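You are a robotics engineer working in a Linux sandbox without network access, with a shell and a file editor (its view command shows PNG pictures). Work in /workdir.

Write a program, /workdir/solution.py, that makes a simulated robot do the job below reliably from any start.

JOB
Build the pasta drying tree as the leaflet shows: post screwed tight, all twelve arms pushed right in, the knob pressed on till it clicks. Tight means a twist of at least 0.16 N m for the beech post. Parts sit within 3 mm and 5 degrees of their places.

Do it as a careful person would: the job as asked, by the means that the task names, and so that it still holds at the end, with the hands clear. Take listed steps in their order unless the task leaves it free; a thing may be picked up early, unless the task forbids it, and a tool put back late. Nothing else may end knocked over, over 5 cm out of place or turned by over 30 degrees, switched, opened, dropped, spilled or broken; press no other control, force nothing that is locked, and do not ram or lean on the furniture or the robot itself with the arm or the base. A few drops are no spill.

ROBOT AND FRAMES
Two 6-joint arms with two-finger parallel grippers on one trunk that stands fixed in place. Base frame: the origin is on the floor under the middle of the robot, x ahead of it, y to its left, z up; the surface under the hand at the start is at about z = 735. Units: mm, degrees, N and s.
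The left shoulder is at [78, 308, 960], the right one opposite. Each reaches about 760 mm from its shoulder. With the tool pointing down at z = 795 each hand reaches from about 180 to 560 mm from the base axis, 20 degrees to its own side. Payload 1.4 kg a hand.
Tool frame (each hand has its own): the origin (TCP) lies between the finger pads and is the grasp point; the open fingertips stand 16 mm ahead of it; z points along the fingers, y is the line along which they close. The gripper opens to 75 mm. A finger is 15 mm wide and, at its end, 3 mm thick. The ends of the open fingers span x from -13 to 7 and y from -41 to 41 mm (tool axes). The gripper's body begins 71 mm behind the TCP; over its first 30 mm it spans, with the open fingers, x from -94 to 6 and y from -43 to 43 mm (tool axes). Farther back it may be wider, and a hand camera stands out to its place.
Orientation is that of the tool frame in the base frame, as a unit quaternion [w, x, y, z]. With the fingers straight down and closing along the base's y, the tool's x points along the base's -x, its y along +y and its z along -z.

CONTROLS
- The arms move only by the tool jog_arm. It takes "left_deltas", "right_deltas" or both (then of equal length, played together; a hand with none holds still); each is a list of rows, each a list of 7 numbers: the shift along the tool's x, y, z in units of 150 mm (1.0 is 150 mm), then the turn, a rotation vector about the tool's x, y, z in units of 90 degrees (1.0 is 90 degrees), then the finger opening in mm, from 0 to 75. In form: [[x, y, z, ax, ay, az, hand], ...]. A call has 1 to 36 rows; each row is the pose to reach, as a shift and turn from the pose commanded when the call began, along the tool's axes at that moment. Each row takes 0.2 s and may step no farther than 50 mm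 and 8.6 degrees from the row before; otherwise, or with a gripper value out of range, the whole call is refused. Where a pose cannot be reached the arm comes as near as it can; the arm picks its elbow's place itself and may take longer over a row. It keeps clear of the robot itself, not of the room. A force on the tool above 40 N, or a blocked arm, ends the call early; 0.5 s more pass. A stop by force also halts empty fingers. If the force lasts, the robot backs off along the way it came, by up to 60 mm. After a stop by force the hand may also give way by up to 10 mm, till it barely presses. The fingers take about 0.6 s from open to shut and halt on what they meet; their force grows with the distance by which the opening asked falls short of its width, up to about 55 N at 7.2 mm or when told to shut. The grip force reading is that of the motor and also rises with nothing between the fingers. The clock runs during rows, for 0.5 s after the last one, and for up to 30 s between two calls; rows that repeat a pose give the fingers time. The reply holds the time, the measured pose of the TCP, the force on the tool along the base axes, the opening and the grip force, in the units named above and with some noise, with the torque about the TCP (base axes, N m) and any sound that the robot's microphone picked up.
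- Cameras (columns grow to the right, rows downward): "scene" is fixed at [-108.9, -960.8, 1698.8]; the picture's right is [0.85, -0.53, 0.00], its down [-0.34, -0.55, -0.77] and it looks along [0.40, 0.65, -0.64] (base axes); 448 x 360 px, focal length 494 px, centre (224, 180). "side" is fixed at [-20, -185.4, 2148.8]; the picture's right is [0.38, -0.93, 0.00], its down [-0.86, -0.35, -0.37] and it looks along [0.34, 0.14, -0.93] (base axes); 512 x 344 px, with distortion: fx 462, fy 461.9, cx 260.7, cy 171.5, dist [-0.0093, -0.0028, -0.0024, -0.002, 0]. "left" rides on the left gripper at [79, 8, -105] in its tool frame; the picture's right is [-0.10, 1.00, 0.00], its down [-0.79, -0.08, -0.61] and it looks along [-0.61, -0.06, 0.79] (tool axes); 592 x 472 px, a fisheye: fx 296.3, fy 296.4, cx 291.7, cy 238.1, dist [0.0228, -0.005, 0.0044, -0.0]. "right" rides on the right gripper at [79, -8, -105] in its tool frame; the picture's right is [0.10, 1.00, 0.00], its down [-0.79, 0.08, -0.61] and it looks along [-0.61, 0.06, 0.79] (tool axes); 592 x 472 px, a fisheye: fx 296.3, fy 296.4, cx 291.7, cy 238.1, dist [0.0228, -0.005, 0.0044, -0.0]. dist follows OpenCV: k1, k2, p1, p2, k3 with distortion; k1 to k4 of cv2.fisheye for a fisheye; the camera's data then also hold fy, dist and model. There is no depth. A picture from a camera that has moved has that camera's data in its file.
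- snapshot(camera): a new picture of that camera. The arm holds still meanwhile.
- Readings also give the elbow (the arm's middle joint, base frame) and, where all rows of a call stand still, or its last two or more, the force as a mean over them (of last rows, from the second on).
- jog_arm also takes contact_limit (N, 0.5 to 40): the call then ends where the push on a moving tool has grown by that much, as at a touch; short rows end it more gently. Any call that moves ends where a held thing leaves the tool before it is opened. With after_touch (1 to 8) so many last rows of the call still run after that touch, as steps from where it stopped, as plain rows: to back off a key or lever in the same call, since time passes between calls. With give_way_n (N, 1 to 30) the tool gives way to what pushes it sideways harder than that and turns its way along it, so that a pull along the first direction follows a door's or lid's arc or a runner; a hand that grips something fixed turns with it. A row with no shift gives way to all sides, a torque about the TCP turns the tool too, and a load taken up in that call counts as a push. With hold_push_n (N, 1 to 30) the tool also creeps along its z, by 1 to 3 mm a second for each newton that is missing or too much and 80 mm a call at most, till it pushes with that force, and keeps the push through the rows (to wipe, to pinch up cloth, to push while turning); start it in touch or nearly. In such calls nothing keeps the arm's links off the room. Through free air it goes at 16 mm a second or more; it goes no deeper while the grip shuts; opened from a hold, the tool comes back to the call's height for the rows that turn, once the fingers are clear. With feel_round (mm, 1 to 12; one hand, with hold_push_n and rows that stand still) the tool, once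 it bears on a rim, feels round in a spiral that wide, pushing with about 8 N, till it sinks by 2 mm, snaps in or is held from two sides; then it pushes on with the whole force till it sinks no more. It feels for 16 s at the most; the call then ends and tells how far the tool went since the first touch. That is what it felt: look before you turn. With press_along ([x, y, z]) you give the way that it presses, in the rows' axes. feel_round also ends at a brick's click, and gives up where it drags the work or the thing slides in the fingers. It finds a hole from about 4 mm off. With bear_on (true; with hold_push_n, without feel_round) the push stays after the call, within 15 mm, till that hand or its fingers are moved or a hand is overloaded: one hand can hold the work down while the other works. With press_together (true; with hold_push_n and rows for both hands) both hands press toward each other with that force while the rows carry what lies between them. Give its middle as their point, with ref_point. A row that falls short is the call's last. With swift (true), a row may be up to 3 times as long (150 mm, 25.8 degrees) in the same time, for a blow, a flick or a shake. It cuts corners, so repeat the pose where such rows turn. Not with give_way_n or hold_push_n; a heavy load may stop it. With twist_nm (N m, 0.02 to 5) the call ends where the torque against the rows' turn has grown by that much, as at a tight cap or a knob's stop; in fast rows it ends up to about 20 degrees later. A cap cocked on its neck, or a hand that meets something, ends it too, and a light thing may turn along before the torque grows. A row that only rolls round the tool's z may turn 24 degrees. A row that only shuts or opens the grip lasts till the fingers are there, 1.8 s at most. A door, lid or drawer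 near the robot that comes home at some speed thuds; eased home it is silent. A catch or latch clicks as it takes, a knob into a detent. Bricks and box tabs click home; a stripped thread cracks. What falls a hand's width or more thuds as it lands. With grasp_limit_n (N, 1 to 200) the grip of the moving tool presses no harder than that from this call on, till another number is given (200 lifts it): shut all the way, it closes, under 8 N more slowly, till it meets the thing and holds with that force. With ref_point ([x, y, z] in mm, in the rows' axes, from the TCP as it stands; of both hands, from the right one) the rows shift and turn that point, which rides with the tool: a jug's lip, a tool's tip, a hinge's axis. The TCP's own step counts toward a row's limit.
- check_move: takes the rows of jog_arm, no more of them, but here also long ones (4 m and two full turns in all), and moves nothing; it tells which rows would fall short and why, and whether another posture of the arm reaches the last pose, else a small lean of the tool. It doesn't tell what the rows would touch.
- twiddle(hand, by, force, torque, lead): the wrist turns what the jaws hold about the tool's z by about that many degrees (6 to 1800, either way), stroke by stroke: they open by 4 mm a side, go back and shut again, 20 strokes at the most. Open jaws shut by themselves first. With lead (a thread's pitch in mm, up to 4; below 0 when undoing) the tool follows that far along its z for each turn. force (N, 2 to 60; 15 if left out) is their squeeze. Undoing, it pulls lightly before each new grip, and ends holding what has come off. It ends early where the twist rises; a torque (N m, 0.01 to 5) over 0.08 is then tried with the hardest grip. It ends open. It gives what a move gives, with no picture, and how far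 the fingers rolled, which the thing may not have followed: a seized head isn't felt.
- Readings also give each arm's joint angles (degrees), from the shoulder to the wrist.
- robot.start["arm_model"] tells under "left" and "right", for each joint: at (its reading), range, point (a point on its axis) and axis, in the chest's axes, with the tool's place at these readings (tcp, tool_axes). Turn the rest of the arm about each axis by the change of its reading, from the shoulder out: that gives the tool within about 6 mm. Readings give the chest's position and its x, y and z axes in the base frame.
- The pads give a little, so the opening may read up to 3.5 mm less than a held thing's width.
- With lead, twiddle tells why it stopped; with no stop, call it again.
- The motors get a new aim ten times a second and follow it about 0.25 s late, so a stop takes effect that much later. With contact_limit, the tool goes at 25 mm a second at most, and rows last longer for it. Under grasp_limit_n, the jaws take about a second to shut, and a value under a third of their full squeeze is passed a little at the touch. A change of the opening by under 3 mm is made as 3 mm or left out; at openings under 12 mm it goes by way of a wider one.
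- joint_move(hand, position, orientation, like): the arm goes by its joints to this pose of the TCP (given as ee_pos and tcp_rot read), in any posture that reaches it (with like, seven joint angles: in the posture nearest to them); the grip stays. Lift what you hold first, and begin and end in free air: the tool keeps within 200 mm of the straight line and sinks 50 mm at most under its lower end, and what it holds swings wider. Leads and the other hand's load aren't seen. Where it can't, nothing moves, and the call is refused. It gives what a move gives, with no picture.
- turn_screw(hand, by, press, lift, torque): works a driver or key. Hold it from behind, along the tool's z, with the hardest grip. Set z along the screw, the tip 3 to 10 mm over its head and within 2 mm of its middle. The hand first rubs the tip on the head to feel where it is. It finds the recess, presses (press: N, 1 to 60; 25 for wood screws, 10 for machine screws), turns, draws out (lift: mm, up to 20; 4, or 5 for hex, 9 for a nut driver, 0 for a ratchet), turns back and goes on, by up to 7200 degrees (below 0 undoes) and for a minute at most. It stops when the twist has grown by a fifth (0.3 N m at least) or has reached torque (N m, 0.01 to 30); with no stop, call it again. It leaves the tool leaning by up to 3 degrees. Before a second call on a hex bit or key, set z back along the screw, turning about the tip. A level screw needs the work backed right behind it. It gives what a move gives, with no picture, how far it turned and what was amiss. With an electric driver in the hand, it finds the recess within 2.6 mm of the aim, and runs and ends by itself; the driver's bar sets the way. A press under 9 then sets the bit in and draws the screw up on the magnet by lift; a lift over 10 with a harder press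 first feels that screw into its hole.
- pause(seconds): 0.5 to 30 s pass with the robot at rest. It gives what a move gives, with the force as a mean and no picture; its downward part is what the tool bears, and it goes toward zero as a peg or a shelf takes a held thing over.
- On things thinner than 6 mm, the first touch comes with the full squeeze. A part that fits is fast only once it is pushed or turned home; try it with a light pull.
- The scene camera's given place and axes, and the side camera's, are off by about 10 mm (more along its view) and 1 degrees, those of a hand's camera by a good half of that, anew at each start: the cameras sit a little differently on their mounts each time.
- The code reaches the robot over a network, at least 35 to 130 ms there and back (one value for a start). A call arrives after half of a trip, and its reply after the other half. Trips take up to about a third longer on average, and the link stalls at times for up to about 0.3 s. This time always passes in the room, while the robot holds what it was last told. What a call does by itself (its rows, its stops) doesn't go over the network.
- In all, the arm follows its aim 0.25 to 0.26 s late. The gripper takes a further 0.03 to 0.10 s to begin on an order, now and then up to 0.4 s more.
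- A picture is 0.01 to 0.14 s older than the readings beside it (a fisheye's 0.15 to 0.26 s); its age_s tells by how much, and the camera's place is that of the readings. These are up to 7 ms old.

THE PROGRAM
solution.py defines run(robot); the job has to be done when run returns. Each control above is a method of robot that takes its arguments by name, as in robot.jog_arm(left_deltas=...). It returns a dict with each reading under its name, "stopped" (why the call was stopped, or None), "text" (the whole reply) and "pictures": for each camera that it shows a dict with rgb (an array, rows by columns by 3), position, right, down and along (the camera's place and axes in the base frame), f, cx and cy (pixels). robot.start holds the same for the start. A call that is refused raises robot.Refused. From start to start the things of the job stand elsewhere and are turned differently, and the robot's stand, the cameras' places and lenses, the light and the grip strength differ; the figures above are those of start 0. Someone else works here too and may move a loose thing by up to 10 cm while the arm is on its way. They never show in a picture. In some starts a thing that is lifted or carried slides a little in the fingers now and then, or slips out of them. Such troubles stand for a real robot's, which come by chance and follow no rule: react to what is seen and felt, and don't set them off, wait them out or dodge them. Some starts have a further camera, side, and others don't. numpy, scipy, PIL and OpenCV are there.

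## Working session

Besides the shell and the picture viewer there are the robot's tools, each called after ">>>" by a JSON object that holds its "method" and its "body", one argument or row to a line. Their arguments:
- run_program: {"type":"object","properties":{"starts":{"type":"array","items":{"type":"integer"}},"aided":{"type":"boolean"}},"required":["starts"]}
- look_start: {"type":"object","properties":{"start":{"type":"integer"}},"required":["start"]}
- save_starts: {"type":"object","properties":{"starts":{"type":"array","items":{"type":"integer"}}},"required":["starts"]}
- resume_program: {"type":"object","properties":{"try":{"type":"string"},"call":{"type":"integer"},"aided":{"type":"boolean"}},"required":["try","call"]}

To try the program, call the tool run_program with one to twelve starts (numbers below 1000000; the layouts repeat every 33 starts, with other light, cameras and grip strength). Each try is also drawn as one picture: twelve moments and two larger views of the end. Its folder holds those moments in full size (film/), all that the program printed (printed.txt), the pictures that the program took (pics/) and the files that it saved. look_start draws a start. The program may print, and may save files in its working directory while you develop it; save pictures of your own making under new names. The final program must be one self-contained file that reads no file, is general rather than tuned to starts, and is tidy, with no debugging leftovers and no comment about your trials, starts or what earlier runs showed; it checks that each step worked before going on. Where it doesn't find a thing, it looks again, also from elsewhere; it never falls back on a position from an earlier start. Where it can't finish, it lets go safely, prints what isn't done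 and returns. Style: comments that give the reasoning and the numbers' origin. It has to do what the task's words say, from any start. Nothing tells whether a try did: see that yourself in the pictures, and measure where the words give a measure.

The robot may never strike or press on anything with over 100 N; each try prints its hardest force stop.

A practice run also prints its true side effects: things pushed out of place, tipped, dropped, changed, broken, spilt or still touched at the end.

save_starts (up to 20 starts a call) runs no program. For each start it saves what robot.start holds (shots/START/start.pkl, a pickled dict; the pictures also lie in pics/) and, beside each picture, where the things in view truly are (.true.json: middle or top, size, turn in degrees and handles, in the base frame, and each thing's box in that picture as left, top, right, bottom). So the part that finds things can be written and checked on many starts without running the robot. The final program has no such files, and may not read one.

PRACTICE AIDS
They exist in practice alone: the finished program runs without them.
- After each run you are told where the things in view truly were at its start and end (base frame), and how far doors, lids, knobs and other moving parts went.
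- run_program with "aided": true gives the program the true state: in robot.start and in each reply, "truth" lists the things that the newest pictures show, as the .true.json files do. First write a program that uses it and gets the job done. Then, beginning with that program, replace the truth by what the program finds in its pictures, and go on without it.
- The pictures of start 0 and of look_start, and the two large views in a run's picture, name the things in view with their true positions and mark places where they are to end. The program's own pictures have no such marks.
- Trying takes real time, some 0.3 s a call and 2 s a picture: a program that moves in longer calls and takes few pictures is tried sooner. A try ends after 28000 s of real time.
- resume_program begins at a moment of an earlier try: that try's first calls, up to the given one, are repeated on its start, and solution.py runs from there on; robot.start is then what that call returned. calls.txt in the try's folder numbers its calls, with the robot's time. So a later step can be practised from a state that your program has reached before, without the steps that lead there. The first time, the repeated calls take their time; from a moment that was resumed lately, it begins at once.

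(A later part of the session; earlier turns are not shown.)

```bash
cd /workdir; cat src/p4_job.py
```

```text
# ---------------------------------------------------------------- handling

# Joint readings from which the two cameras see the whole table from some 40 cm up. The wrist
# turns both ways between them, so that its errors can be told from the other joints'.
SURVEY = np.array([[-5, -5, 92, 86, 90, 0], [5, 12, 78, 72, 95, 75],
                   [30, 5, 85, 70, 90, 0], [-5, 10, 80, 78, 85, -80]], float)
REST = np.array([-35.0, 0, 90, 85, 90, 0])      # out to the side, clear of the tree and the other arm
HOVER = 60.0                                    # how far short of a grasp the hand stops to look
SPARE = 18.0                                    # how much wider than a thing the fingers open
AROUND = np.arange(0, 360, 15)


def knob_grasps(turns, pitches, back=4):
    """By the ball; at pitch 0 from straight above a standing knob."""
    turn, pitch = combinations(turns, pitches)
    return backed(frame(pointing(turn, pitch), BALL_Z * Z), back)


def rod_grasps(turns, heights, leans, backs=(4,), flips=(0,)):
    """From the side of the post or a dowel, leaning towards its origin; at turn 0 along its x."""
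    turn, height, lean, back, flip = combinations(turns, heights, leans, backs, flips)
    return backed(frame(pointing(turn, 90 - lean, flip), height[:, None] * Z), back)


def flat(shift, turn):
    """The spread of a thing that rests at a known height."""
    return np.array([shift, shift, 0.4, 0.1, 0.1, turn])


class Handler(Rig):
    """Picks things up and puts them down."""

    passing = None                              # a thing that is only being taken elsewhere

    def scene(self, *first):
        """The things worth fitting to a picture, these ones first."""
        return list(first) + [t for t in self.things
                              if t.solids and t.pose is not None and not t.holder and t not in first]

    def check(self, arm, thing, complaint):
        """Looks at a thing and its surroundings; it has to be where it is thought to be."""
        if (self.look(arm, *self.scene(thing))[1][0] or 0) < 0.5:
            raise Mishap(f"the {thing.name} {complaint}")

    def free_table(self, without):
        """For each cell, the distance to anything on the table but these things."""
        return np.minimum(self.clutter, distance_to(covered(self.solids(without, frames=True), 0)))

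    def rest(self, *arms):
        self.travel({arm: REST for arm in arms if norm(arm.told - REST) > 4})

    def take(self, picks):
        """Grips things, {arm: (thing, grasp in its frame)}, after a last look at each from close by."""
        self.rest(*(arm for arm in self.arms if arm not in picks and not self.held(arm)))
        goals = {arm: arm.reading_for(backed(thing.pose @ grasp, HOVER)) for arm, (thing, grasp) in picks.items()}
        self.travel(goals, min(75, max(thing.width for thing, _ in picks.values()) + SPARE))
        moves = {}
        for arm, (thing, grasp) in picks.items():
            self.loosen(thing, thing.freedom * [1, 1, 1, 0.5, 0.5, 0.5])
            self.check(arm, thing, "is not where it was")
            halfway = self.line(arm, backed(thing.pose @ grasp, HOVER / 2))
            rows = self.rows(arm, np.vstack([halfway, self.line(arm, thing.pose @ grasp, halfway[-1])]), STEADY)
            moves[arm] = rows + rows[-1:]
        if not self.play(moves):
            raise Mishap("a hand met something on its way to a grasp")
        self.settle({arm: thing.pose @ grasp for arm, (thing, grasp) in picks.items()}, 2.5)
        # A finger that bears on the table would rub as it shuts.
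        self.glide({arm: shifted(arm.tool(), 1.5 * Z) for arm in picks if arm.force[2] > 10}, GENTLE)
        self.squeeze({arm: 0 for arm in picks}, grasp_limit_n=200)
        missed = [arm for arm, (thing, _) in picks.items() if abs(arm.width + 1 - thing.width) > 3]
        for arm, (thing, grasp) in picks.items():
            if arm not in missed:
                # The flat pads bring what they close on into their middle plane, the tool's y = 0.
                pose, height = inv(arm.tool()) @ thing.pose, grasp[2, 3]
                axis = unit(pose[:3, 2] * [1, 0, 1])
                pose = along(axis, carry(pose, height * Z) * [1, 0, 1] - height * axis, pose[:3, 0])
                self.put(thing, arm.tool() @ pose, 0.3 * np.ones(6), arm)
                self.loosen(thing, [1, 0, 1, 0, 0.7, 0], arm.tool()[:3, :3])
                arm.load = thing.weight
        if missed:
            raise Mishap(f"the {missed[0].name} hand missed the {picks[missed[0]][0].name}")

    def lift(self, arms, by=45):
        """Lifts what the hands hold straight up, and sees how it sits in the fingers."""
        paths = {arm: self.line(arm, shifted(arm.tool(), by * Z), relative=True) for arm in arms}
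        self.play({arm: self.rows(arm, self.within_reach(arm, path), STEADY) for arm, path in paths.items()})
        for arm in arms:
            self.see_held(self.picture(arm), *self.held(arm))

    def see_held(self, view, thing):
        """Fits a held thing. It can slide between the pads, but only a good fit is believed for that."""
        before = self.P.copy()
        for slide, least in ((0, 0.6), (4, 0.7), (12, 0.8)):
            self.loosen(thing, [slide, 0, slide, 0, slide, 0], thing.holder.tool()[:3, :3])
            fit = self.see(view, thing, least, doubt=False)
            if (fit or 0) >= least:
                return True
            self.P = before.copy()
        return False

    def let_go(self, arm, spread, pose=None):
        """From now on the held thing stands by itself; the fingers have yet to open."""
        thing, = self.held(arm)
        self.put(thing, thing.world() if pose is None else pose, spread)
        arm.load = 0.0

    def withdraw(self, *arms):
        """Opens the fingers and backs them off."""
        moves = {}
        for arm in arms:
            opening = min(75, arm.width + SPARE) if arm.grip == 0 else arm.grip
            path = self.within_reach(arm, self.line(arm, backed(arm.tool(), HOVER), arm.read), opening)
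            moves[arm] = [(arm.read, arm.grip)] + [(arm.read, opening)] * 3 + self.rows(arm, path, BRISK, opening)
            moves[arm] += moves[arm][-1:]
        if self.play(moves):
            self.catch_up(arms)

    def plan(self, thing, grasps, targets, costs):
        """The arm, grasp and target with which a thing is best moved; None if there are none."""
        best, opening = (-np.inf, None), thing.width + SPARE
        for arm in self.arms:
            if self.held(arm):
                continue
            picking = self.ease(arm, thing.pose @ grasps, [thing], opening, (0, HOVER))
            picking -= 0.4 * thing.weight * abs(grasps[:, 2, 3] - thing.solids[0].b[2] / 2)
            order = [i for i in np.argsort(-picking)[:150] if picking[i] > -np.inf]
            tools = targets @ grasps[order][:, None]
            hope = picking[order][:, None] - costs + np.minimum(leeway(arm.rough_reading_for(tools)), 20)
            for i, j in [np.unravel_index(np.argsort(-hope, None)[:700], hope.shape)] if order else []:
                score = picking[order][i] - costs[j] + self.ease(arm, tools[i, j], [thing], opening, (0, HOVER))
                k = score.argmax()
                if score[k] > best[0]:
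                    best = score[k], (arm, grasps[order[i[k]]], targets[j[k]])
        dbg("plan", thing.name, best[0], best[1] and (best[1][0].name, place(best[1][2]), (thing.pose @ best[1][1])[:3, 2], (best[1][2] @ best[1][1])[:3, 2]))  #D
        return best[1]

    def put_down(self, arm, target):
        thing, = self.held(arm)
        self.travel({arm: arm.reading_for(shifted(target @ inv(thing.pose), 35 * Z))})
        self.glide({arm: shifted(target @ inv(thing.pose), -0.5 * Z)}, 10, relative=True)
        self.let_go(arm, [4, 4, 1, 1, 1, 4], target)
        self.withdraw(arm)

    def move(self, thing, arm, grasp, target):
        """Picks a thing up and puts it down on the table again."""
        self.passing = thing
        self.take({arm: (thing, grasp)})
        self.lift([arm])
        self.put_down(arm, target)
        self.passing = None
        self.check(arm, thing, "did not stay as it was put down")

    def places(self, thing, lying):
        """Poses on free table, lying (with x down) or standing, and what their nearness to things costs."""
        length, radius = thing.solids[-1].b[2] * lying, thing.width / 2
        x, y, turn = combinations(np.arange(240, 580, 30), np.arange(-480, 490, 30), np.arange(0, 360, 30))
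        middles = np.c_[x, y, 0 * x + TABLE + lying * (radius - 0.5)]
        under = middles + np.linspace(-0.5, 0.5, 9)[:, None, None] * length * heading(turn)
        free = self.free_table([thing])[cell_of(under)].min(0) - radius
        poses = frame(spin(2, turn) @ along(X if lying else Z, x=-Z)[:3, :3], under[0])
        cost = np.maximum(0, 45 - free) + norm(middles - place(thing.world())) / 30
        return poses[free > 15], cost[free > 15]

    def lay_down(self, thing, grasps, next_grasps, takers):
        """Lays a round thing in the open, where one of these arms finds one of the next grasps easy."""
        targets, cost = self.places(thing, True)
        order = np.argsort(cost)[:1200]
        targets, cost = targets[order], cost[order]
        cost -= np.max([self.ease(arm, targets @ grasp, [thing], thing.width + SPARE, (0, HOVER))
                        for arm in takers for grasp in next_grasps], 0)
        order = np.argsort(cost)[np.unique(np.geomspace(1, np.isfinite(cost).sum() + 1, 170).astype(int) - 1)]
        roll = inv(along(thing.pose[:3, 2], place(thing.pose), -Z)) @ thing.pose
        plan = self.plan(thing, grasps, targets[order] @ roll, cost[order])
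        if plan is None:
            raise Mishap(f"no way to move the {thing.name}")
        self.move(thing, *plan)

    def put_away(self, arm):
        """Puts what a hand holds on the table, standing or lying as it now is."""
        thing, = self.held(arm)
        now = thing.world()
        lying = now[2, 2] < 0.7
        targets, cost = self.places(thing, lying)
        order = np.argsort(cost)[:600]
        targets = targets[order] @ (inv(along(now[:3, 2], place(now), -Z)) @ now if lying else frame())
        for above in (0, 4, 8, 16):             # the fingers may reach below a thin thing
            score = self.ease(arm, shifted(targets, above * Z) @ inv(thing.pose), [thing], thing.width + SPARE)
            if score.max() > -np.inf:
                return self.put_down(arm, shifted(targets[np.argmax(score - cost[order])], above * Z))
        raise Mishap(f"no place to put the {thing.name} down")
```

```bash
cd /workdir; cat src/p2_vision.py | sed -n 1,420p
```

```text
# ---------------------------------------------------------------- shapes

Solid = namedtuple("Solid", "colour a b r")     # a cylinder from a to b, or a ball where a == b


def upright(colour, low, high, r):
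    return Solid(colour, low * Z, high * Z, r)


def hole_frame(level, half):
    """In the post's frame: origin on the post's axis, z out of the hole, x down the post."""
    return along(heading(HOLE_TURN * level + 180 * half), HOLE_Z[level] * Z, -Z)


def in_hole(level, half, depth=HOLE_DEPTH):
    """In the post's frame: an arm so deep in its hole, where it droops by its play."""
    return hole_frame(level, half) @ frame(spin(1, 2), (POST_R - depth) * Z)


FOOT = [upright("marble", 0, FOOT_RIM, FOOT_R)]
POST = [upright("wood", 0, POST_H, POST_R), upright("wood", POST_H, POST_H + SPIGOT_H, SPIGOT_R)]
DOWEL = [upright("wood", 0, DOWEL_L, DOWEL_R)]
KNOB = [upright("red", 0, COLLAR_H, COLLAR_R), upright("red", BALL_Z, BALL_Z, BALL_R)]
RACK = [Solid("wood", np.array([-DOWEL_L / 2, y, 0]), np.array([DOWEL_L / 2, y, 0]), DOWEL_R)
        for y in RACK_PITCH * (np.arange(6) - 2.5)]
RACK_RAILS = ([Solid(None, np.array([x, -112, -7]), np.array([x, 112, -7]), 7) for x in (-50, 50)]
              + [Solid(None, np.array([-50, y, -20]), np.array([50, y, -20]), 6) for y in (-105, 105)])
STUD = [upright(None, FOOT_H, FOOT_H + STUD_H, STUD_R)]
TREE = POST + [upright("marble", -FOOT_H, FOOT_RIM - FOOT_H, FOOT_R)]   # in the post's frame
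HOLES = [(level, half) for level in range(6) for half in (0, 1)]

# Outline of the open +y finger in the tool frame, as the hand camera sees it: inner edge, outer edge.
FINGER_EDGES = (
    np.array([[4.0, 37.4, 16.2], [-5.3, 37.5, 16.4], [-10.6, 37.6, 10.8], [-18.5, 37.6, 1.7],
              [-36.5, 38.8, -18.6], [-55.3, 40.1, -39.4]]),
    np.array([[6.0, 40.6, 13.7], [6.0, 41.8, 6.6], [6.0, 43.2, -1.6], [6.3, 44.8, -11.1],
              [6.5, 47.2, -17.6], [6.8, 52.9, -32.0], [7.0, 58.0, -44.9]]))
FINGER_TIP = np.array([6.1, 38.8, 15.9])

# Points of an outline: where they are, the way the outline runs, the way off the thing, its colour.
Outline = namedtuple("Outline", "points tangents normals colours")
COLOURS = ("wood", "marble", "red", "dark")


def stretch(colour, points, tangents, normals, keep=slice(None)):
    full = [np.broadcast_to(v, points.shape)[keep] for v in (points, tangents, normals)]
    return Outline(*full, np.full(len(full[0]), COLOURS.index(colour)))


def solid_outline(solid, eye):
    """The outline of a solid seen from eye, with a point about every 4 pixels."""
    colour, a, b, r = solid
    step = to_segment(eye, a, b) / 75
    turn = np.linspace(0, 360, int(np.clip(2 * np.pi * r / step, 14, 90)), endpoint=False)
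    length, sight = norm(b - a), eye - a
    if length == 0:
        ring = heading(turn) @ along(sight)[:3, :3].T
        k = r / norm(sight)
        normals = k * unit(sight) + np.sqrt(1 - k * k) * ring
        return [stretch(colour, a + r * normals, np.cross(ring, sight), normals)]
    axis, found = (b - a) / length, []
    ring = heading(turn) @ along(axis)[:3, :3].T
    for end, outward in ((a, -axis), (b, axis)):
        sight = unit(eye - end - r * ring)
        face, side = sight @ outward, dot(sight, ring)
        on_outline = (face * side < 0) & (abs(side) > 0.25 * np.sqrt(1 - face ** 2))
        rim = end + r * ring - BEVEL * np.where((abs(side) > abs(face))[:, None], ring, outward)
        found.append(stretch(colour, rim, np.cross(axis, ring), ring + outward, on_outline))
    across = eye - a - axis * dot(eye - a, axis)
    k = r / norm(across)
    if k < 0.9:
        run = np.linspace(3, length - 3, int(np.clip(length / step, 2, 30)))[:, None] * axis
        for side in (1, -1):
            normal = k * unit(across) + side * np.sqrt(1 - k * k) * np.cross(axis, unit(across))
            found.append(stretch(colour, a + run + r * normal, axis, normal))
    return found


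def hole_outline(hole, eye):
    """The mouth of a hole in the post's round side, where it faces the eye."""
    down, side, out = hole_frame(*hole)[:3, :3].T
    c, s = heading(np.arange(0, 360, 22.5))[:, :2].T[..., None]
    facing = DOWEL_R * s * side + np.sqrt(POST_R ** 2 - (DOWEL_R * s) ** 2) * out
    points = HOLE_Z[hole[0]] * Z + DOWEL_R * c * down + facing
    return stretch("wood", points, c * side - s * down, -c * down - s * side,
                   dot(unit(facing), unit(eye - points)) > 0.4)


def finger_outline():
    found = []
    for mirror in ([1, 1, 1], [1, -1, 1]):
        for edge, way in zip(FINGER_EDGES, (-Y, Y)):
            run = np.diff(edge * mirror, axis=0)
            found += [stretch("dark", edge[:-1] * mirror + t * run, run, way * mirror)
                      for t in (0.17, 0.5, 0.83)]
        found.append(stretch("dark", np.tile(FINGER_TIP * mirror, (3, 1)), Y, X + Z))
    return found


def hidden(eye, points, solids, grow):
    """Which points lie behind or inside one of the solids, grown by so many mm."""
    if not solids:
        return np.zeros(len(points), bool)
    a, b, r = (np.array([s[i] for s in solids]) for i in (1, 2, 3))
    axis, length, start, ray = unit(b - a), norm(b - a), eye - a, points - eye
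    start_along, ray_along = dot(start, axis), ray @ axis.T + 1e-9
    A = dot(ray, ray)[:, None] - ray_along ** 2 + 1e-9
    B = ray @ start.T - ray_along * start_along
    root = B * B - A * (dot(start, start) - start_along ** 2 - (r + grow) ** 2)
    half = np.sqrt(np.maximum(root, 0))
    ends = np.where(length > 0, grow, 1.0)
    t0, t1 = (-ends - start_along) / ray_along, (length + ends - start_along) / ray_along
    enter = np.maximum(np.maximum((-B - half) / A, np.minimum(t0, t1)), 0)
    leave = np.minimum(np.minimum((-B + half) / A, np.maximum(t0, t1)), 1)
    return (leave > enter).any(1)


class Thing:
    """A rigid part. Its pose is in the base frame, or in the tool frame of the arm that holds it."""

    def __init__(self, name, solids, slot=None, frame_=(), width=0.0, weight=0.0):
        self.name, self.solids, self.slot = name, list(solids), slot
        self.width, self.weight = width, weight     # mm where it is gripped, and kg
        self.frame = list(frame_)               # solids that are in the way, but not fitted to pictures
        self.pose, self.holder, self.holes = None, None, []
        self.fast = False                       # whether it stays where it is when it is let go
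        self.freedom = np.ones(6)               # how it moves when it is disturbed

    def world(self):
        return self.holder.tool() @ self.pose if self.holder else self.pose

    def solids_at(self, pose, frames=False):
        return [Solid(s.colour, carry(pose, s.a), carry(pose, s.b), s.r)
                for s in self.solids + self.frame * frames]

    def outline(self, pose, eye, others=()):
        """The visible outline in the base frame; without solids the thing is the open fingers."""
        local = carry(inv(pose), eye)
        found = [part for s in self.solids for part in solid_outline(s, local)]
        found += [hole_outline(hole, local) for hole in self.holes]
        points, tangents, normals, colours = map(np.concatenate, zip(*(found or finger_outline())))
        keep = ~hidden(local, points, self.solids, -BEVEL) & ~hidden(local, points, self.frame, 2)
        points = carry(pose, points)
        keep &= ~hidden(eye, points, others, 0.5)
        R = pose[:3, :3].T
        return Outline(points[keep], unit(tangents[keep]) @ R, unit(normals[keep]) @ R, colours[keep])


# ---------------------------------------------------------------- pictures

def sample(image, uv):
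    uv = np.asarray(uv, np.float32)
    if uv.size == 0:
        return np.zeros(uv.shape[:-1] + image.shape[2:], np.float32)
    values = cv2.remap(image, uv.reshape(len(uv), -1, 2), None, cv2.INTER_LINEAR)
    return values.reshape(uv.shape[:-1] + image.shape[2:])


class View:
    """One picture of a hand camera, with maps of how much each pixel looks like each material."""

    def __init__(self, arm, picture):
        self.arm, self.rgb = arm, np.asarray(picture["rgb"], np.float32)
        self.focal = np.array([picture["f"], picture["fy"]])
        self.centre, self.dist = np.array([picture["cx"], picture["cy"]]), picture["dist"]
        axes = np.column_stack([picture[k] for k in ("right", "down", "along")])
        self.q = arm.heed(frame(axes, picture["position"]) @ inv(arm.mount))
        self.classify()

    def classify(self):
        """Colours are taken relative to the table's green, which cancels cast and exposure."""
        r, g, b = cv2.split(np.log(cv2.GaussianBlur(self.rgb, (0, 0), 0.6) + 4))
        red, blue = r - g, b - g
        if self.arm.green is None:
            table = ((red + blue < -0.28) & (red < -0.04) & (blue < 0)) & (g > 3.5)
            self.arm.green = np.median([red[table], blue[table], g[table]], axis=1)
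        red, blue = red - self.arm.green[0], blue - self.arm.green[1]
        self.table = (ramp(abs(red + 0.02), 0.15, 0.11) * ramp(abs(blue), 0.13, 0.09)).astype(np.float32)
        sure = (abs(red) < 0.05) & (abs(blue) < 0.04)
        light = g - (np.median(g[sure]) if sure.mean() > 0.03 else self.arm.green[2])
        # Against the green, (red, blue) is (0.23, 0.13) for anything grey, (0.45, -0.15) for beech,
        # beyond (0.55, -0.2) and darker for the racks, and (1.3, 0) for the knob.
        grey = ramp(red - blue, 0.36, 0.26) * ramp(red + blue, 0.14, 0.24)
        wood = (ramp(red - blue, 0.3, 0.42) * ramp(red, 0.16, 0.26) * ramp(red, 0.85, 0.72)
                * ramp(light - 2.5 * (red - 0.5), -0.35, -0.1))
        self.maps = np.dstack([wood, grey * ramp(light, -0.7, -0.4), ramp(red + 0.5 * blue, 0.62, 0.8),
                               ramp(light, -0.1, -0.5)]).astype(np.float32)
        self.soft = cv2.GaussianBlur(self.maps, (0, 0), 2)
        self.light = light.astype(np.float32)
        # Left out: the black grippers, and the picture's border and dark corners.
        rows, columns = np.indices(g.shape)
        blind = (grey > 0.3) & (light < -0.3) | (light < -1.6)
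        blind = cv2.morphologyEx(blind.astype(np.uint8), cv2.MORPH_OPEN, np.ones((5, 5)))
        blind |= np.hypot(columns - self.centre[0], rows - self.centre[1]) > 1.08 * self.focal[0]
        self.clear = 1 - cv2.dilate(blind, np.ones((5, 5)), borderValue=1).astype(np.float32)

    def camera(self):
        return self.arm.camera(self.q)

    def project(self, camera, points):
        """Pixels of points in the base frame, by OpenCV's fisheye model."""
        local = (points - place(camera)) @ camera[:3, :3]
        off = norm(local[..., :2]) + 1e-9
        t = np.minimum(np.arctan2(off, local[..., 2]), 1.5)
        bent = t * np.polyval(list(self.dist[::-1]) + [1], t * t)
        return self.centre + self.focal * local[..., :2] * (bent / off)[..., None]

    def trace(self, camera, outline):
        """An outline's pixels, and its normals in the picture."""
        uv = self.project(camera, outline.points)
        run = unit(self.project(camera, outline.points + 0.1 * outline.tangents) - uv)
        normals = run[:, ::-1] * [1, -1]
        off = self.project(camera, outline.points + 0.1 * outline.normals) - uv
        return uv, normals * np.sign(dot(off, normals))[:, None]

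    def share(self, maps, uv, colours):
        """How much each pixel is of its point's colour; uv has one row for each point."""
        return sample(maps, uv)[np.arange(len(uv)), ..., colours]

    def edges(self, uv, normals, colours, reach):
        """How far along each normal the colour ends, to a fraction of a pixel, and whether it does."""
        steps = np.arange(-reach - 3, reach + 3.1, 0.5)
        line = uv[:, None] + steps[:, None] * normals[:, None]
        profile = cv2.GaussianBlur(sample(self.rgb, line), (7, 1), 1.2)
        slope = norm(profile[:, 2:] - profile[:, :-2])
        inside, light = self.share(self.maps, line, colours), sample(self.light, line)
        before, peak, after = slope[:, 3:-5], slope[:, 4:-4], slope[:, 5:-3]
        # Beech also ends at a step to something darker, the fingers at one to something lighter.
        drop = (light[:, :-10] - light[:, 10:]) * np.array([1, 0, 0, -1])[colours][:, None]
        ends = (inside[:, :-10] > 0.4) & ((inside[:, 10:] < 0.4) | (drop > 0.35))
        score = peak * (ends & (peak >= before) & (peak >= after) & (peak > 5))
        best = (score * np.exp(-0.5 * (steps[5:-5] / reach) ** 2)).argmax(1)
        a, b, c, found = (v[np.arange(len(uv)), best] for v in (before, peak, after, score))
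        return steps[5:-5][best] + 0.25 * (a - c) / np.minimum(a - 2 * b + c, -1e-6), found > 0

    def likeness(self, thing, pose):
        """Summed over the outline: the thing's colour just inside, less that just outside."""
        camera = self.camera()
        outline = thing.outline(pose, place(camera))
        uv, normals = self.trace(camera, outline)
        inner, outer = (self.share(self.soft, uv + k * normals, outline.colours) for k in (-2.5, 2.5))
        return (sample(self.clear, uv) * (inner - outer - 0.2)).sum()


# ---------------------------------------------------------------- estimation

# An arm's errors. Means and spreads are those found by fitting this model to pictures of the racks.
OFFSET, WANDER, SAG, BASE, MOUNT, BIAS = (slice(a, b) for a, b in
                                          ((0, 6), (6, 12), (12, 17), (17, 23), (23, 29), (29, 30)))
ERRORS = 30
WANDER_SPREAD = np.array([0.1, 0.08, 0.1, 0.15, 0.2, 0.2])
WANDER_RANGE = 40.0                             # joint travel over which the wander is forgotten
ERROR_MEAN = np.r_[0, 0.3, 0.1, np.zeros(9), 0.03, 0.03, 0.5, 0.9, -0.6, 0, 0, 0, 0, -1, np.zeros(8)]
ERROR_SPREAD = np.r_[0.7, 0.7, 0.6, 2.6, 1.8, 3.0,          # joint offsets
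                     WANDER_SPREAD,                         # what changes from posture to posture
                     0.03, 0.04, 0.2, 0.3, 0.5,             # sag of joints 2 to 6 per N m
                     20, 20, 20, 0.15, 0.3, 0.1,            # the shoulder's shift and tilt
                     3.5, 3.5, 7.0, 0.35, 0.35, 0.35,       # the camera's on its mount
                     0.3]                                   # pixels by which blur moves an edge
TRUE_AT = np.array([430.0, 300, 820])           # pointing down here, a hand's place reads true to 1 mm
GEAR_PLAY = np.array([0.09, 0.02, 0.0, 0.01, 0.03, 0.04])
PICTURE_SPREAD = np.array([0.15, 0.15, 0.15, 0.05, 0.05, 0.05, 0.12])   # anew with each picture
SURPRISE = 30.0                                 # squared deviations beyond which a fit is doubted
EDGE_SPREAD, EDGE_COUNT = 0.35, 40              # pixels; neighbours err alike, so few count in full


def lever(axes, points, centre):
    """Twists at centre (one a column) for a degree about each axis through its point."""
    return np.vstack([np.cross(axes, centre - points).T * RAD, axes.T])


def mover(pose, centre):
    """Twists at centre for shifts along, and turns about, the axes of a pose."""
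    axes = pose[:3, :3]
    return np.hstack([np.vstack([axes, np.zeros((3, 3))]), lever(axes.T, place(pose), centre)])


class Arm:
    """One arm: what it reads, what it was told, and where it truly is."""

    def __init__(self, name, slot):
        self.name, self.slot, self.side = name, slot, 1 if name == "left" else -1
        # The camera's nominal place on the tool, from the task text.
        mirror = np.array([1, self.side, 1])
        self.mount = along([-0.609, -0.0596, 0.791] * mirror, [79.1, 7.8, -104.5] * mirror,
                           [-0.0973, 0.9953, 0] * mirror * self.side)
        self.error, self.green, self.seen_at = ERROR_MEAN.copy(), None, np.zeros(6)
        self.read = self.q = self.told = self.force = self.torque = None
        self.width = self.grip = 75.0
        self.load = 0.0
        self.trust = 30                         # how many readings in free air the told pose is worth

    def heed(self, pose):
        """Takes a reading of the tool's pose. The links trail the motors by the gears' play."""
        self.read = joints_for(self.side, pose)
        self.q = np.clip(self.read if self.q is None else self.q, self.read - GEAR_PLAY, self.read + GEAR_PLAY)
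        return self.q

    def memory(self, q):
        return np.exp(-norm(q - self.seen_at) / WANDER_RANGE)

    def bend(self, q):
        """True joint angles less the read ones."""
        sag = np.r_[0, self.error[SAG]] * weight_torques(*chain(self.side, q), self.load)
        return self.error[OFFSET] + self.memory(q) * self.error[WANDER] + sag

    def base(self):
        shift, tilt = self.error[BASE].reshape(2, 3)
        return shifted(swung(frame(), SHOULDER * [1, self.side, 1], tilt), shift)

    def tool(self, q=None):
        q = self.q if q is None else q
        return self.base() @ chain(self.side, q + self.bend(q))[0]

    def camera(self, q=None):
        return self.tool(q) @ self.mount @ nudged(frame(), self.error[MOUNT])

    def reading_for(self, T):
        """The joint readings at which the tool truly is at T."""
        q = joints_for(self.side, inv(self.base()) @ T)
        return q - self.bend(q - self.bend(q))

    def rough_reading_for(self, T):
        """The same for many poses at once, without the sag."""
        return joints_for(self.side, inv(self.base()) @ T) - self.error[OFFSET]

    def influence(self, q, centre):
        """The tool's twist at centre for a unit of each error."""
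        tool, points, axes = chain(self.side, q + self.bend(q))
        joints = lever(axes @ self.base()[:3, :3].T, carry(self.base(), points), centre)
        S = np.zeros((6, ERRORS))
        S[:, OFFSET] = S[:, WANDER] = joints
        S[:, SAG] = (joints * weight_torques(tool, points, axes, self.load))[:, 1:]
        S[:, BASE] = mover(frame(p=SHOULDER * [1, self.side, 1]), centre)
        return S


class Tracker:
    """The Kalman filter over the arms' errors and the things' poses."""

    def __init__(self):
        self.arms = [Arm("left", 0), Arm("right", ERRORS)]
        self.things = []
        self.P = np.diag(np.tile(ERROR_SPREAD, 2) ** 2)
        self.random = np.random.default_rng(0)
        for arm in self.arms:
            at = TRUE_AT * [1, arm.side, 1]
            q, S = joints_for(arm.side, frame(TOOL_DOWN, at)), np.zeros((3, 2 * ERRORS))
            S[:, arm.slot:arm.slot + ERRORS] = arm.influence(q, at)[:3]
            S[:, arm.slot:arm.slot + ERRORS][:, WANDER] = 0
            gain = self.P @ S.T @ np.linalg.inv(S @ self.P @ S.T + np.eye(3))
            self.P -= gain @ S @ self.P
            self.correct(gain @ (at - place(arm.tool(q))))

    def add(self, name, solids, frame_=(), **sizes):
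        thing = Thing(name, solids, len(self.P), frame_, **sizes)
        self.things.append(thing)
        self.P = np.pad(self.P, (0, 6))
        return thing

    def put(self, thing, pose, spread, holder=None):
        """Gives a thing a new pose; spread is that of its shifts and turns in the base frame."""
        rows = slice(thing.slot, thing.slot + 6)
        self.P[rows] = self.P[:, rows] = 0
        thing.pose, thing.holder = (inv(holder.tool()) @ pose if holder else pose), holder
        thing.freedom = np.asarray(spread) / max(spread)
        self.loosen(thing, spread)

    def loosen(self, thing, spread, axes=np.eye(3)):
        """Allows for the thing having moved by about so much, along and about these axes."""
        if thing.holder:
            axes = thing.holder.tool()[:3, :3].T @ axes
        M = np.kron(np.eye(2), axes) * spread
        self.P[thing.slot:thing.slot + 6, thing.slot:thing.slot + 6] += M @ M.T

    def tie(self, thing, view):
        """A thing found in one picture shares that picture's errors in place and azimuth."""
        rows = slice(thing.slot, thing.slot + 6)
        S = self.influence(view, thing, place(thing.pose))[:6] * np.array([[1, 1, 0, 0, 0, 1]]).T
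        S[:, rows] = 0
        F = np.eye(len(self.P))
        F[rows] -= S
        self.P = F @ self.P @ F.T

    def solids(self, without=(), frames=False):
        return [s for t in self.things if t.pose is not None and t not in without
                for s in t.solids_at(t.world(), frames)]

    def drift(self, arm, q):
        """What a picture told about the wander fades as the joints move on."""
        kept = 0.97 * arm.memory(q)
        rows = arm.slot + np.arange(ERRORS)[WANDER]
        arm.error[WANDER] *= kept
        self.P[rows] *= kept
        self.P[:, rows] *= kept
        self.P[rows, rows] += (1 - kept ** 2) * WANDER_SPREAD ** 2
        arm.seen_at = q

    def influence(self, view, thing, centre):
        """How the states move a thing against the camera (six rows) and its edges (the seventh)."""
        arm, S = view.arm, np.zeros((7, len(self.P)))
        own = S[:, arm.slot:arm.slot + ERRORS]
        own[:6] -= arm.influence(view.q, centre)
        own[:6, MOUNT] -= mover(view.camera(), centre)
        own[6, BIAS] = thing.slot is not None
        axes = np.eye(3)
        if thing.holder:
            q = view.q if thing.holder is arm else thing.holder.q
            S[:6, thing.holder.slot:thing.holder.slot + ERRORS] += thing.holder.influence(q, centre)
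            axes = thing.holder.tool(q)[:3, :3]
        if thing.slot is not None:
            S[:6, thing.slot:thing.slot + 6] = np.kron(np.eye(2), axes)
        return S

    @staticmethod
    def pixel_moves(view, camera, points, centre):
        """How each point's pixel moves with a twist at centre: points x 2 x 6."""
        uv = view.project(camera, points)
```

```bash
cd /workdir; cat src/p3_motion.py
```

```text
# ---------------------------------------------------------------- moving

# The hand as balls (x, y, z, radius) in the tool frame: a finger from its inner face, then the rest.
FINGER_BALLS = np.array([[3, 1.5, 13, 3], [-4, 1.5, 13, 3], [0, 3, 1, 5], [-15, 3, 0, 5], [0, 5, -15, 6],
                         [-15, 5, -15, 6], [-30, 5, -17, 6], [-4, 9, -35, 10], [-25, 9, -35, 10],
                         [-46, 8, -36, 9], [-8, 13, -56, 14], [-37, 13, -56, 14], [-64, 11, -58, 12]])
BODY_BALLS = np.array([[x, y, -92, 22] for x in (-15, -44, -73) for y in (-23, 23)]
                      + [[-88, y, -77, 8] for y in (-35, 0, 35)]
                      + [[-44, 0, -128, 44], [-44, 0, -166, 48], [79, 0, -105, 20], [52, 0, -118, 14],
                         [22, 0, -130, 16]])
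SIGHT_BALLS = np.array([[55, 0, -50, 3], [35, 0, 0, 3]])  # the camera's view of what lies before the fingers
# Where check_move finds the robot itself: the slab that carries the arms, and round each upper arm.
SLAB_MIDDLE, SLAB_HALF, UPPER_ARM_R = 832 * Z, np.array([178.0, 443, 35]), 58.0
CLUTTER_H = 13.0                                # the post's holder, the only low thing not tracked
LEAFLET_H = 290.0
TRAVEL, BRISK, STEADY, GENTLE = 70.0, 40.0, 20.0, 6.0   # mm a row of 0.2 s; a degree counts as 5 mm
# From the lag behind the told pose: degrees that each joint gives per N m, and that friction holds it back.
GIVE = np.array([0.17, 0.15, 0.33, 3.0, 3.6, 5.7])
STICTION = np.array([0.04, 0.15, 0.1, 0.2, 0.3, 0.3])


def pointing(azimuth_, pitch, roll=0.0):
    """Tool axes for fingers that point down, raised by pitch towards this azimuth."""
    return spin(2, azimuth_) @ spin(1, -np.asarray(pitch)) @ TOOL_DOWN @ spin(2, roll)


def backed(T, by):
    return T @ frame(p=-np.multiply.outer(by, Z))


def combinations(*values):
    return [v.ravel() for v in np.meshgrid(*values, indexing="ij")]


def cell_of(points):
    index = np.rint((points[..., :2] - GRID[0, 0, :2]) / CELL).astype(int)
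    return tuple(np.moveaxis(np.clip(index, 0, np.array(GRID.shape[:2]) - 1), -1, 0))


def distance_to(cells):
    return CELL * cv2.distanceTransform(np.uint8(~cells), cv2.DIST_L2, 5)


def paced(path, pace):
    """Rows along a dense joint path, each of at most pace, easing in and out."""
    tools = chain(1, path)[0]
    steps = np.maximum(norm(np.diff(place(tools), axis=0)), 5 * np.maximum(
        norm(rotvec(tools[1:, :3, :3] @ np.swapaxes(tools[:-1, :3, :3], 1, 2))),
        1.2 * abs(np.diff(path, axis=0)).max(1)))
    run = np.r_[0, np.cumsum(steps + 1e-6)]
    count = int(np.ceil(run[-1] / pace + (1.4 if pace > GENTLE else 0)))
    sizes = np.minimum(np.minimum(np.arange(1, count + 1) * 0.55, np.arange(count, 0, -1) * 0.45), 1)
    at = run[-1] * (np.cumsum(sizes) / sizes.sum() if pace > GENTLE else np.arange(1, count + 1) / count)
    return np.column_stack([np.interp(at, run, joint) for joint in path.T])


def through(stations, count=16):
    return np.vstack([np.linspace(a, b, count) for a, b in zip(stations, stations[1:])])


def pushing(arm, path, force):
    """The joint path told so far beyond itself that the tool, held to it, exerts this force."""
    tool, points, axes = chain(arm.side, path)
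    return path + GIVE * dot(axes, np.cross(place(tool)[..., None, :] - points,
                                            np.asarray(force)[..., None, :])) / 1000


class Rig(Tracker):
    """The robot's two arms among the things: moves in true space, and pictures."""

    def __init__(self, robot):
        super().__init__()
        self.robot = robot
        self.clutter = self.leaflet = np.full(GRID.shape[:2], 1e3)     # distances seen from above
        self.variety = 0.0                      # grows after mishaps, so that plans do not repeat
        self.stopped, self.heard = None, ""
        self.note(robot.start)
        for arm in self.arms:
            arm.told = arm.read

    def other(self, arm):
        return self.arms[arm is self.arms[0]]

    def held(self, arm):
        return [t for t in self.things if t.holder is arm]

    def note(self, reply):
        for arm in self.arms:
            if arm.name + "_ee_pos" in reply:
                w, x, y, z = reply[arm.name + "_tcp_rot"]
                arm.heed(frame(Rotation.from_quat([x, y, z, w]).as_matrix(), reply[arm.name + "_ee_pos"]))
                arm.width = reply[arm.name + "_gripper_width"]
                arm.force, arm.torque = (np.array(reply[arm.name + k]) for k in ("_force", "_wrist_torque"))
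        return reply

    # ---- room

    def hand_balls(self, arm, width=None, load=True):
        """Balls in the tool frame that cover the hand and what it holds."""
        finger = FINGER_BALLS + [0, (max(arm.grip, arm.width) if width is None else width) / 2, 0, 0]
        hand = [finger, finger * [1, -1, 1, 1], BODY_BALLS]
        for thing in self.held(arm) if load else []:
            for _, a, b, r in thing.solids_at(thing.pose):
                run = np.linspace(a, b, 2 + int(norm(b - a) / 15))
                inset = np.clip(np.minimum(norm(run - a), norm(run - b)), 0.7 * r, r) if norm(b - a) else r
                hand.append(np.c_[run, inset * np.ones(len(run))])
        return np.vstack(hand)

    @staticmethod
    def true_balls(arm, q, hand, rough=False):
        """Centres and radii of the hand's balls and of some along the forearm, for each joint pose."""
        tool, points, _ = chain(arm.side, q + (arm.error[OFFSET] if rough else arm.bend(q.mean(0))))
        links = [points[:, 3] + t * (points[:, k] - points[:, 3]) for k, t in ((4, 0.5), (2, 0), (2, 0.25), (2, 0.5))]
        centres = np.concatenate([carry(tool, hand[:, :3]), np.stack(links, 1)], 1)
        return carry(arm.base(), centres), np.r_[hand[:, 3], 48, 48, 40, 40]

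    @staticmethod
    def own_room(arm, q, hand):
        """The hand's distance to the robot itself, by the readings, as the robot judges it."""
        tool, points, _ = chain(arm.side, q)
        hand = np.vstack([hand, SIGHT_BALLS])
        centres = carry(tool, hand[:, :3])
        outside = abs(centres - SLAB_MIDDLE) - SLAB_HALF
        slab = norm(np.maximum(outside, 0)) + np.minimum(outside.max(-1), 0)
        way, off = unit(points[:, 2:3] - points[:, 1:2]), centres - points[:, 1:2]
        link = norm(off - np.clip(dot(off, way), -90, UPPER_ARM)[..., None] * way) - UPPER_ARM_R
        return (np.minimum(slab, link) - hand[:, 3]).min(1)

    def clearance(self, arm, q, without=(), width=None, load=True, partner=None, rough=False):
        """For each joint pose, the least distance to the table, the things and the robot.

        The other arm counts at the joint poses given as partner, else where it is.
        """
        hand, other = self.hand_balls(arm, width, load), self.other(arm)
        centres, radii = self.true_balls(arm, q, hand, rough)
        height, cells = centres[..., 2] - TABLE, cell_of(centres)
        room = np.minimum.reduce([height, np.maximum(self.clutter[cells], height - CLUTTER_H),
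                                  np.maximum(self.leaflet[cells], height - LEAFLET_H)])
        low, high = centres.min((0, 1)) - 110, centres.max((0, 1)) + 110
        for _, a, b, r in self.solids(list(without) + self.held(arm), frames=True):
            if (np.maximum(a, b) + r < low).any() or (np.minimum(a, b) - r > high).any():
                continue
            length, off = norm(b - a), centres - a
            if length:
                run = off @ unit(b - a)
                side = np.sqrt(np.maximum(np.einsum("...i,...i", off, off) - run ** 2, 0)) - r
                end = abs(run - length / 2) - length / 2
                room = np.minimum(room, np.where(np.minimum(side, end) > 0, np.hypot(side, end), np.maximum(side, end)))
            else:
                room = np.minimum(room, norm(off) - r)
        for theirs in [other.told] if partner is None else partner:
            middles, sizes = self.true_balls(other, theirs[None], self.hand_balls(other, load=False))
            # The robot keeps a wide berth between one arm's links and anything of the other.
            links = [np.arange(len(r)) >= len(r) - 4 for r in (radii, sizes)]
            apart = cdist(centres.reshape(-1, 3), middles[0]).reshape(room.shape + (-1,)) - sizes
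            room = np.minimum(room, (apart - np.where(np.logical_or.outer(*links), 42, 10)).min(-1))
        return np.minimum((room - radii).min(1), self.own_room(arm, q, hand))

    def ease(self, arm, tools, without, width, backs=(0,)):
        """How comfortably an empty hand takes these poses, also backed off; -inf where it cannot."""
        q = np.array([arm.rough_reading_for(backed(tools, by)) for by in backs])
        slack = leeway(q).min(0)
        score, good = np.full(slack.shape, -np.inf), slack > 4
        if good.any():
            room = np.min([self.clearance(arm, at[good], without, width, False, (), True) for at in q], 0)
            score[good] = np.where(room > -1, np.minimum(slack[good], 20) + 4 * np.minimum(room, 6), -np.inf)
        return score + self.variety * self.random.normal(size=score.shape)

    def route(self, arm, goal, berth):
        """A clear joint path: straight if it can be, else by the nearest of many random stations."""
        start = arm.told
        ends = self.clearance(arm, np.array([start, goal]))
        spread = np.array([18, 16, 18, 25, 20, 25])
        tries = [[start, goal]]
        for size in np.linspace(0.3, 2, 300):
            t = np.sort(self.random.beta(0.7, 0.7, (1 + len(tries) % 3, 1)), 0)
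            lean = spread * self.random.normal(size=(len(t), 6)) - [4, 12, 8, 0, 0, 0]
            stations = start + t * (goal - start) + size * (0.15 + 3.4 * t * (1 - t)) * lean
            tries.append([start, *np.clip(stations, LOWEST + [4, 4, 22, 4, 10, 4], HIGHEST - 4), goal])
        best = (-np.inf, None)
        for stations in tries:
            path = through(stations, 40 // (len(stations) - 1))
            # The berth is for cut corners and lag; near the ends only what they have is asked.
            run = np.r_[0, np.cumsum(norm(np.diff(path, axis=0)))]
            wanted = np.minimum(berth, np.minimum(ends[0] + run / 2, ends[1] + (run[-1] - run) / 2) - 2)
            spare = (self.clearance(arm, path) - wanted).min()
            if spare >= 0:
                return path
            best = max(best, (spare, path), key=lambda found: found[0])
        dbg("route short by", best[0], ends)  #D
        if best[0] < 8 - berth:
            raise Mishap(f"no clear way for the {arm.name} arm")
        return best[1]

    def arc(self, arm, begin, centre, angle, shift=(0, 0, 0)):
        """The joint path of the true tool from a pose round an upright axis."""
        return np.array([arm.reading_for(shifted(swung(begin, centre, t * angle * Z), t * np.asarray(shift)))
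                         for t in np.linspace(0, 1, 2 + int(abs(angle) / 5))])

    def line(self, arm, goal, start=None, relative=False):
        """The joint path of a straight move of the true tool.

        With relative, the way from the measured pose is added to the told one, so that whatever
        friction and load hold the arm back by stays allowed for.
        """
        first = arm.q if relative else arm.told if start is None else start
        begin = arm.tool(first)
        twist = gap(begin, goal)
        count = 2 + int(max(norm(twist[:3]) / 25, norm(twist[3:]) / 10))
        path = np.array([arm.reading_for(nudged(begin, t * twist)) for t in np.linspace(0, 1, count)])
        return path + (arm.told - arm.q if relative else 0)

    def within_reach(self, arm, path, width=None):
        """A joint path, cut short where it nears a joint's stop or the robot itself."""
        path = through(path, 4)
        room = np.minimum(leeway(path) - 1, self.own_room(arm, path, self.hand_balls(arm, width)))
        return path[:np.argmax(np.r_[room, -np.inf] < min(0, room[0] - 2))]

    # ---- calls

    def play(self, moves, **options):
        """Runs rows of joint readings with their openings, {arm: [(q, grip), ...]}; False if cut short."""
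        moves = {arm: rows for arm, rows in moves.items() if rows}
        length, done = max(map(len, moves.values()), default=0), 0
        moves = {arm: rows + rows[-1:] * (length - len(rows)) for arm, rows in moves.items()}
        while done < length:
            deltas, count, swift = {}, min(36, length - done), False
            for arm, rows in moves.items():
                tools = chain(arm.side, [arm.told] + [q for q, _ in rows[done:done + count]])[0]
                local = inv(tools[0]) @ tools[1:]
                turns, steps = rotvec(local[:, :3, :3]), inv(tools[:-1]) @ tools[1:]
                count = min(count, 1 + np.argmax(np.r_[norm(turns)[:-1] > 150, True]))
                swift |= norm(place(steps)).max() > 49 or norm(rotvec(steps[:, :3, :3])).max() > 8.4
                deltas[arm] = np.c_[place(local) / 150, turns / 90, [g for _, g in rows[done:done + len(local)]]]
            reply = self.note(self.robot.jog_arm(
                **{arm.name + "_deltas": rows[:count].tolist() for arm, rows in deltas.items()},
                **options, **({"swift": True} if swift else {})))
            done += count
            self.stopped = reply["stopped"]
            self.heard += str(reply.get("heard") or "")
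            cut = self.stopped or any("out of reach" in key or "as far as" in key for key in reply)
            for arm, rows in moves.items():
                arm.told, arm.grip = rows[done - 1]
            for arm in self.arms if cut else []:    # both are then commanded to where they were
                arm.told, arm.trust = arm.read, 0
            dbg_play(self, moves, reply, count, options)  #D
            for arm in self.arms:
                if self.held(arm) and arm.width < 0.6 * self.held(arm)[0].width:
                    raise Mishap(f"the {self.held(arm)[0].name} slipped out of the {arm.name} hand")
            if cut:
                return False
        return True

    def catch_up(self, arms):
        """After a stop the commanded pose is only roughly known; readings in free air tell it anew."""
        for arm in arms:
            if not arm.load:
                arm.trust += 1
                arm.told = arm.told + (arm.read - arm.told) / arm.trust

    @staticmethod
    def rows(arm, path, pace, grip=None):
        return [(q, arm.grip if grip is None else grip) for q in paced(path, pace)]

    def still(self, arm, count=1, grip=None):
        return [(arm.told, arm.grip if grip is None else grip)] * count

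    def travel(self, goals, grip=None, berth=20):
        """Takes arms to joint readings by clear ways, empty hands with this opening.

        Where the robot finds a way too near itself, the arms go one at a time and wider.
        """
        moves = {arm: self.rows(arm, self.route(arm, q, berth), TRAVEL, None if self.held(arm) else grip)
                 for arm, q in goals.items()}
        if self.play({arm: rows + rows[-1:] for arm, rows in moves.items()}):
            return self.catch_up(goals)
        if self.stopped or berth > 40:
            raise Mishap("an arm was stopped on its way")
        for arm, q in goals.items():
            self.travel({arm: q}, grip, berth + 20)

    def glide(self, goals, pace=STEADY, relative=False, grip=None, **options):
        """Straight moves to true tool poses."""
        moves = {arm: self.rows(arm, self.line(arm, T, relative=relative), pace, grip)
                 for arm, T in goals.items()}
        return self.play({arm: rows + rows[-1:] for arm, rows in moves.items()}, **options)

    def settle(self, goals, within=0.7):
        """Small moves till the measured poses are the wanted ones, whatever friction holds back."""
        for _ in range(3):
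            off = {arm: gap(arm.tool(), T) for arm, T in goals.items()}
            late = {arm: T for arm, T in goals.items()      # friction reads up to 10 N; more is a touch
                    if norm(off[arm] * [1, 1, 1, 1.5, 1.5, 1.5]) > within and norm(arm.force) < 10}
            if not late or not self.glide(late, GENTLE, relative=True):
                break

    def squeeze(self, openings, **options):
        """Opens or shuts the fingers; such a row lasts till they are there."""
        self.play({arm: self.still(arm, 2, grip) for arm, grip in openings.items()}, **options)

    def picture(self, arm):
        view = View(arm, self.robot.snapshot(camera=arm.name)["pictures"][arm.name])
        self.drift(arm, view.q)
        return view

    def look(self, arm, *things):
        """A picture, and how well each of these things fits it. Only the first may have moved far."""
        view = self.picture(arm)
        return view, [self.see(view, thing, doubt=thing is things[0]) for thing in things]

    def viewpoint(self, arm, target, back, unlike=(), partner=None):
        """Joint readings that point the hand at a target from a free side, across these azimuths."""
        turn, pitch, roll = combinations(np.arange(-180, 180, 15), (25, 40, 55, 70), (0, -40, 40, -80, 80))
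        tools = backed(frame(pointing(turn, pitch, roll), target), back)
        q = arm.rough_reading_for(tools)
        cost = (norm(q - arm.told) / 12 + abs(roll) / 8 + abs(pitch - 50) / 3 + 2 * np.maximum(0, 15 - leeway(q))
                + sum(weight * np.cos((turn - angle) * RAD) ** 6 for angle, weight in unlike))
        good = np.flatnonzero(leeway(q) > 5)
        room = self.clearance(arm, q[good], width=75, partner=partner) if len(good) else np.zeros(1)
        if room.max() < 12:
            raise Mishap(f"no place for the {arm.name} camera")
        best = good[np.argmin(cost[good] + np.where(room > 12, np.maximum(0, 35 - room), np.inf))]
        dbg("viewpoint", turn[best], pitch[best], roll[best], cost[best], unlike)  #D
        return arm.reading_for(tools[best])
```

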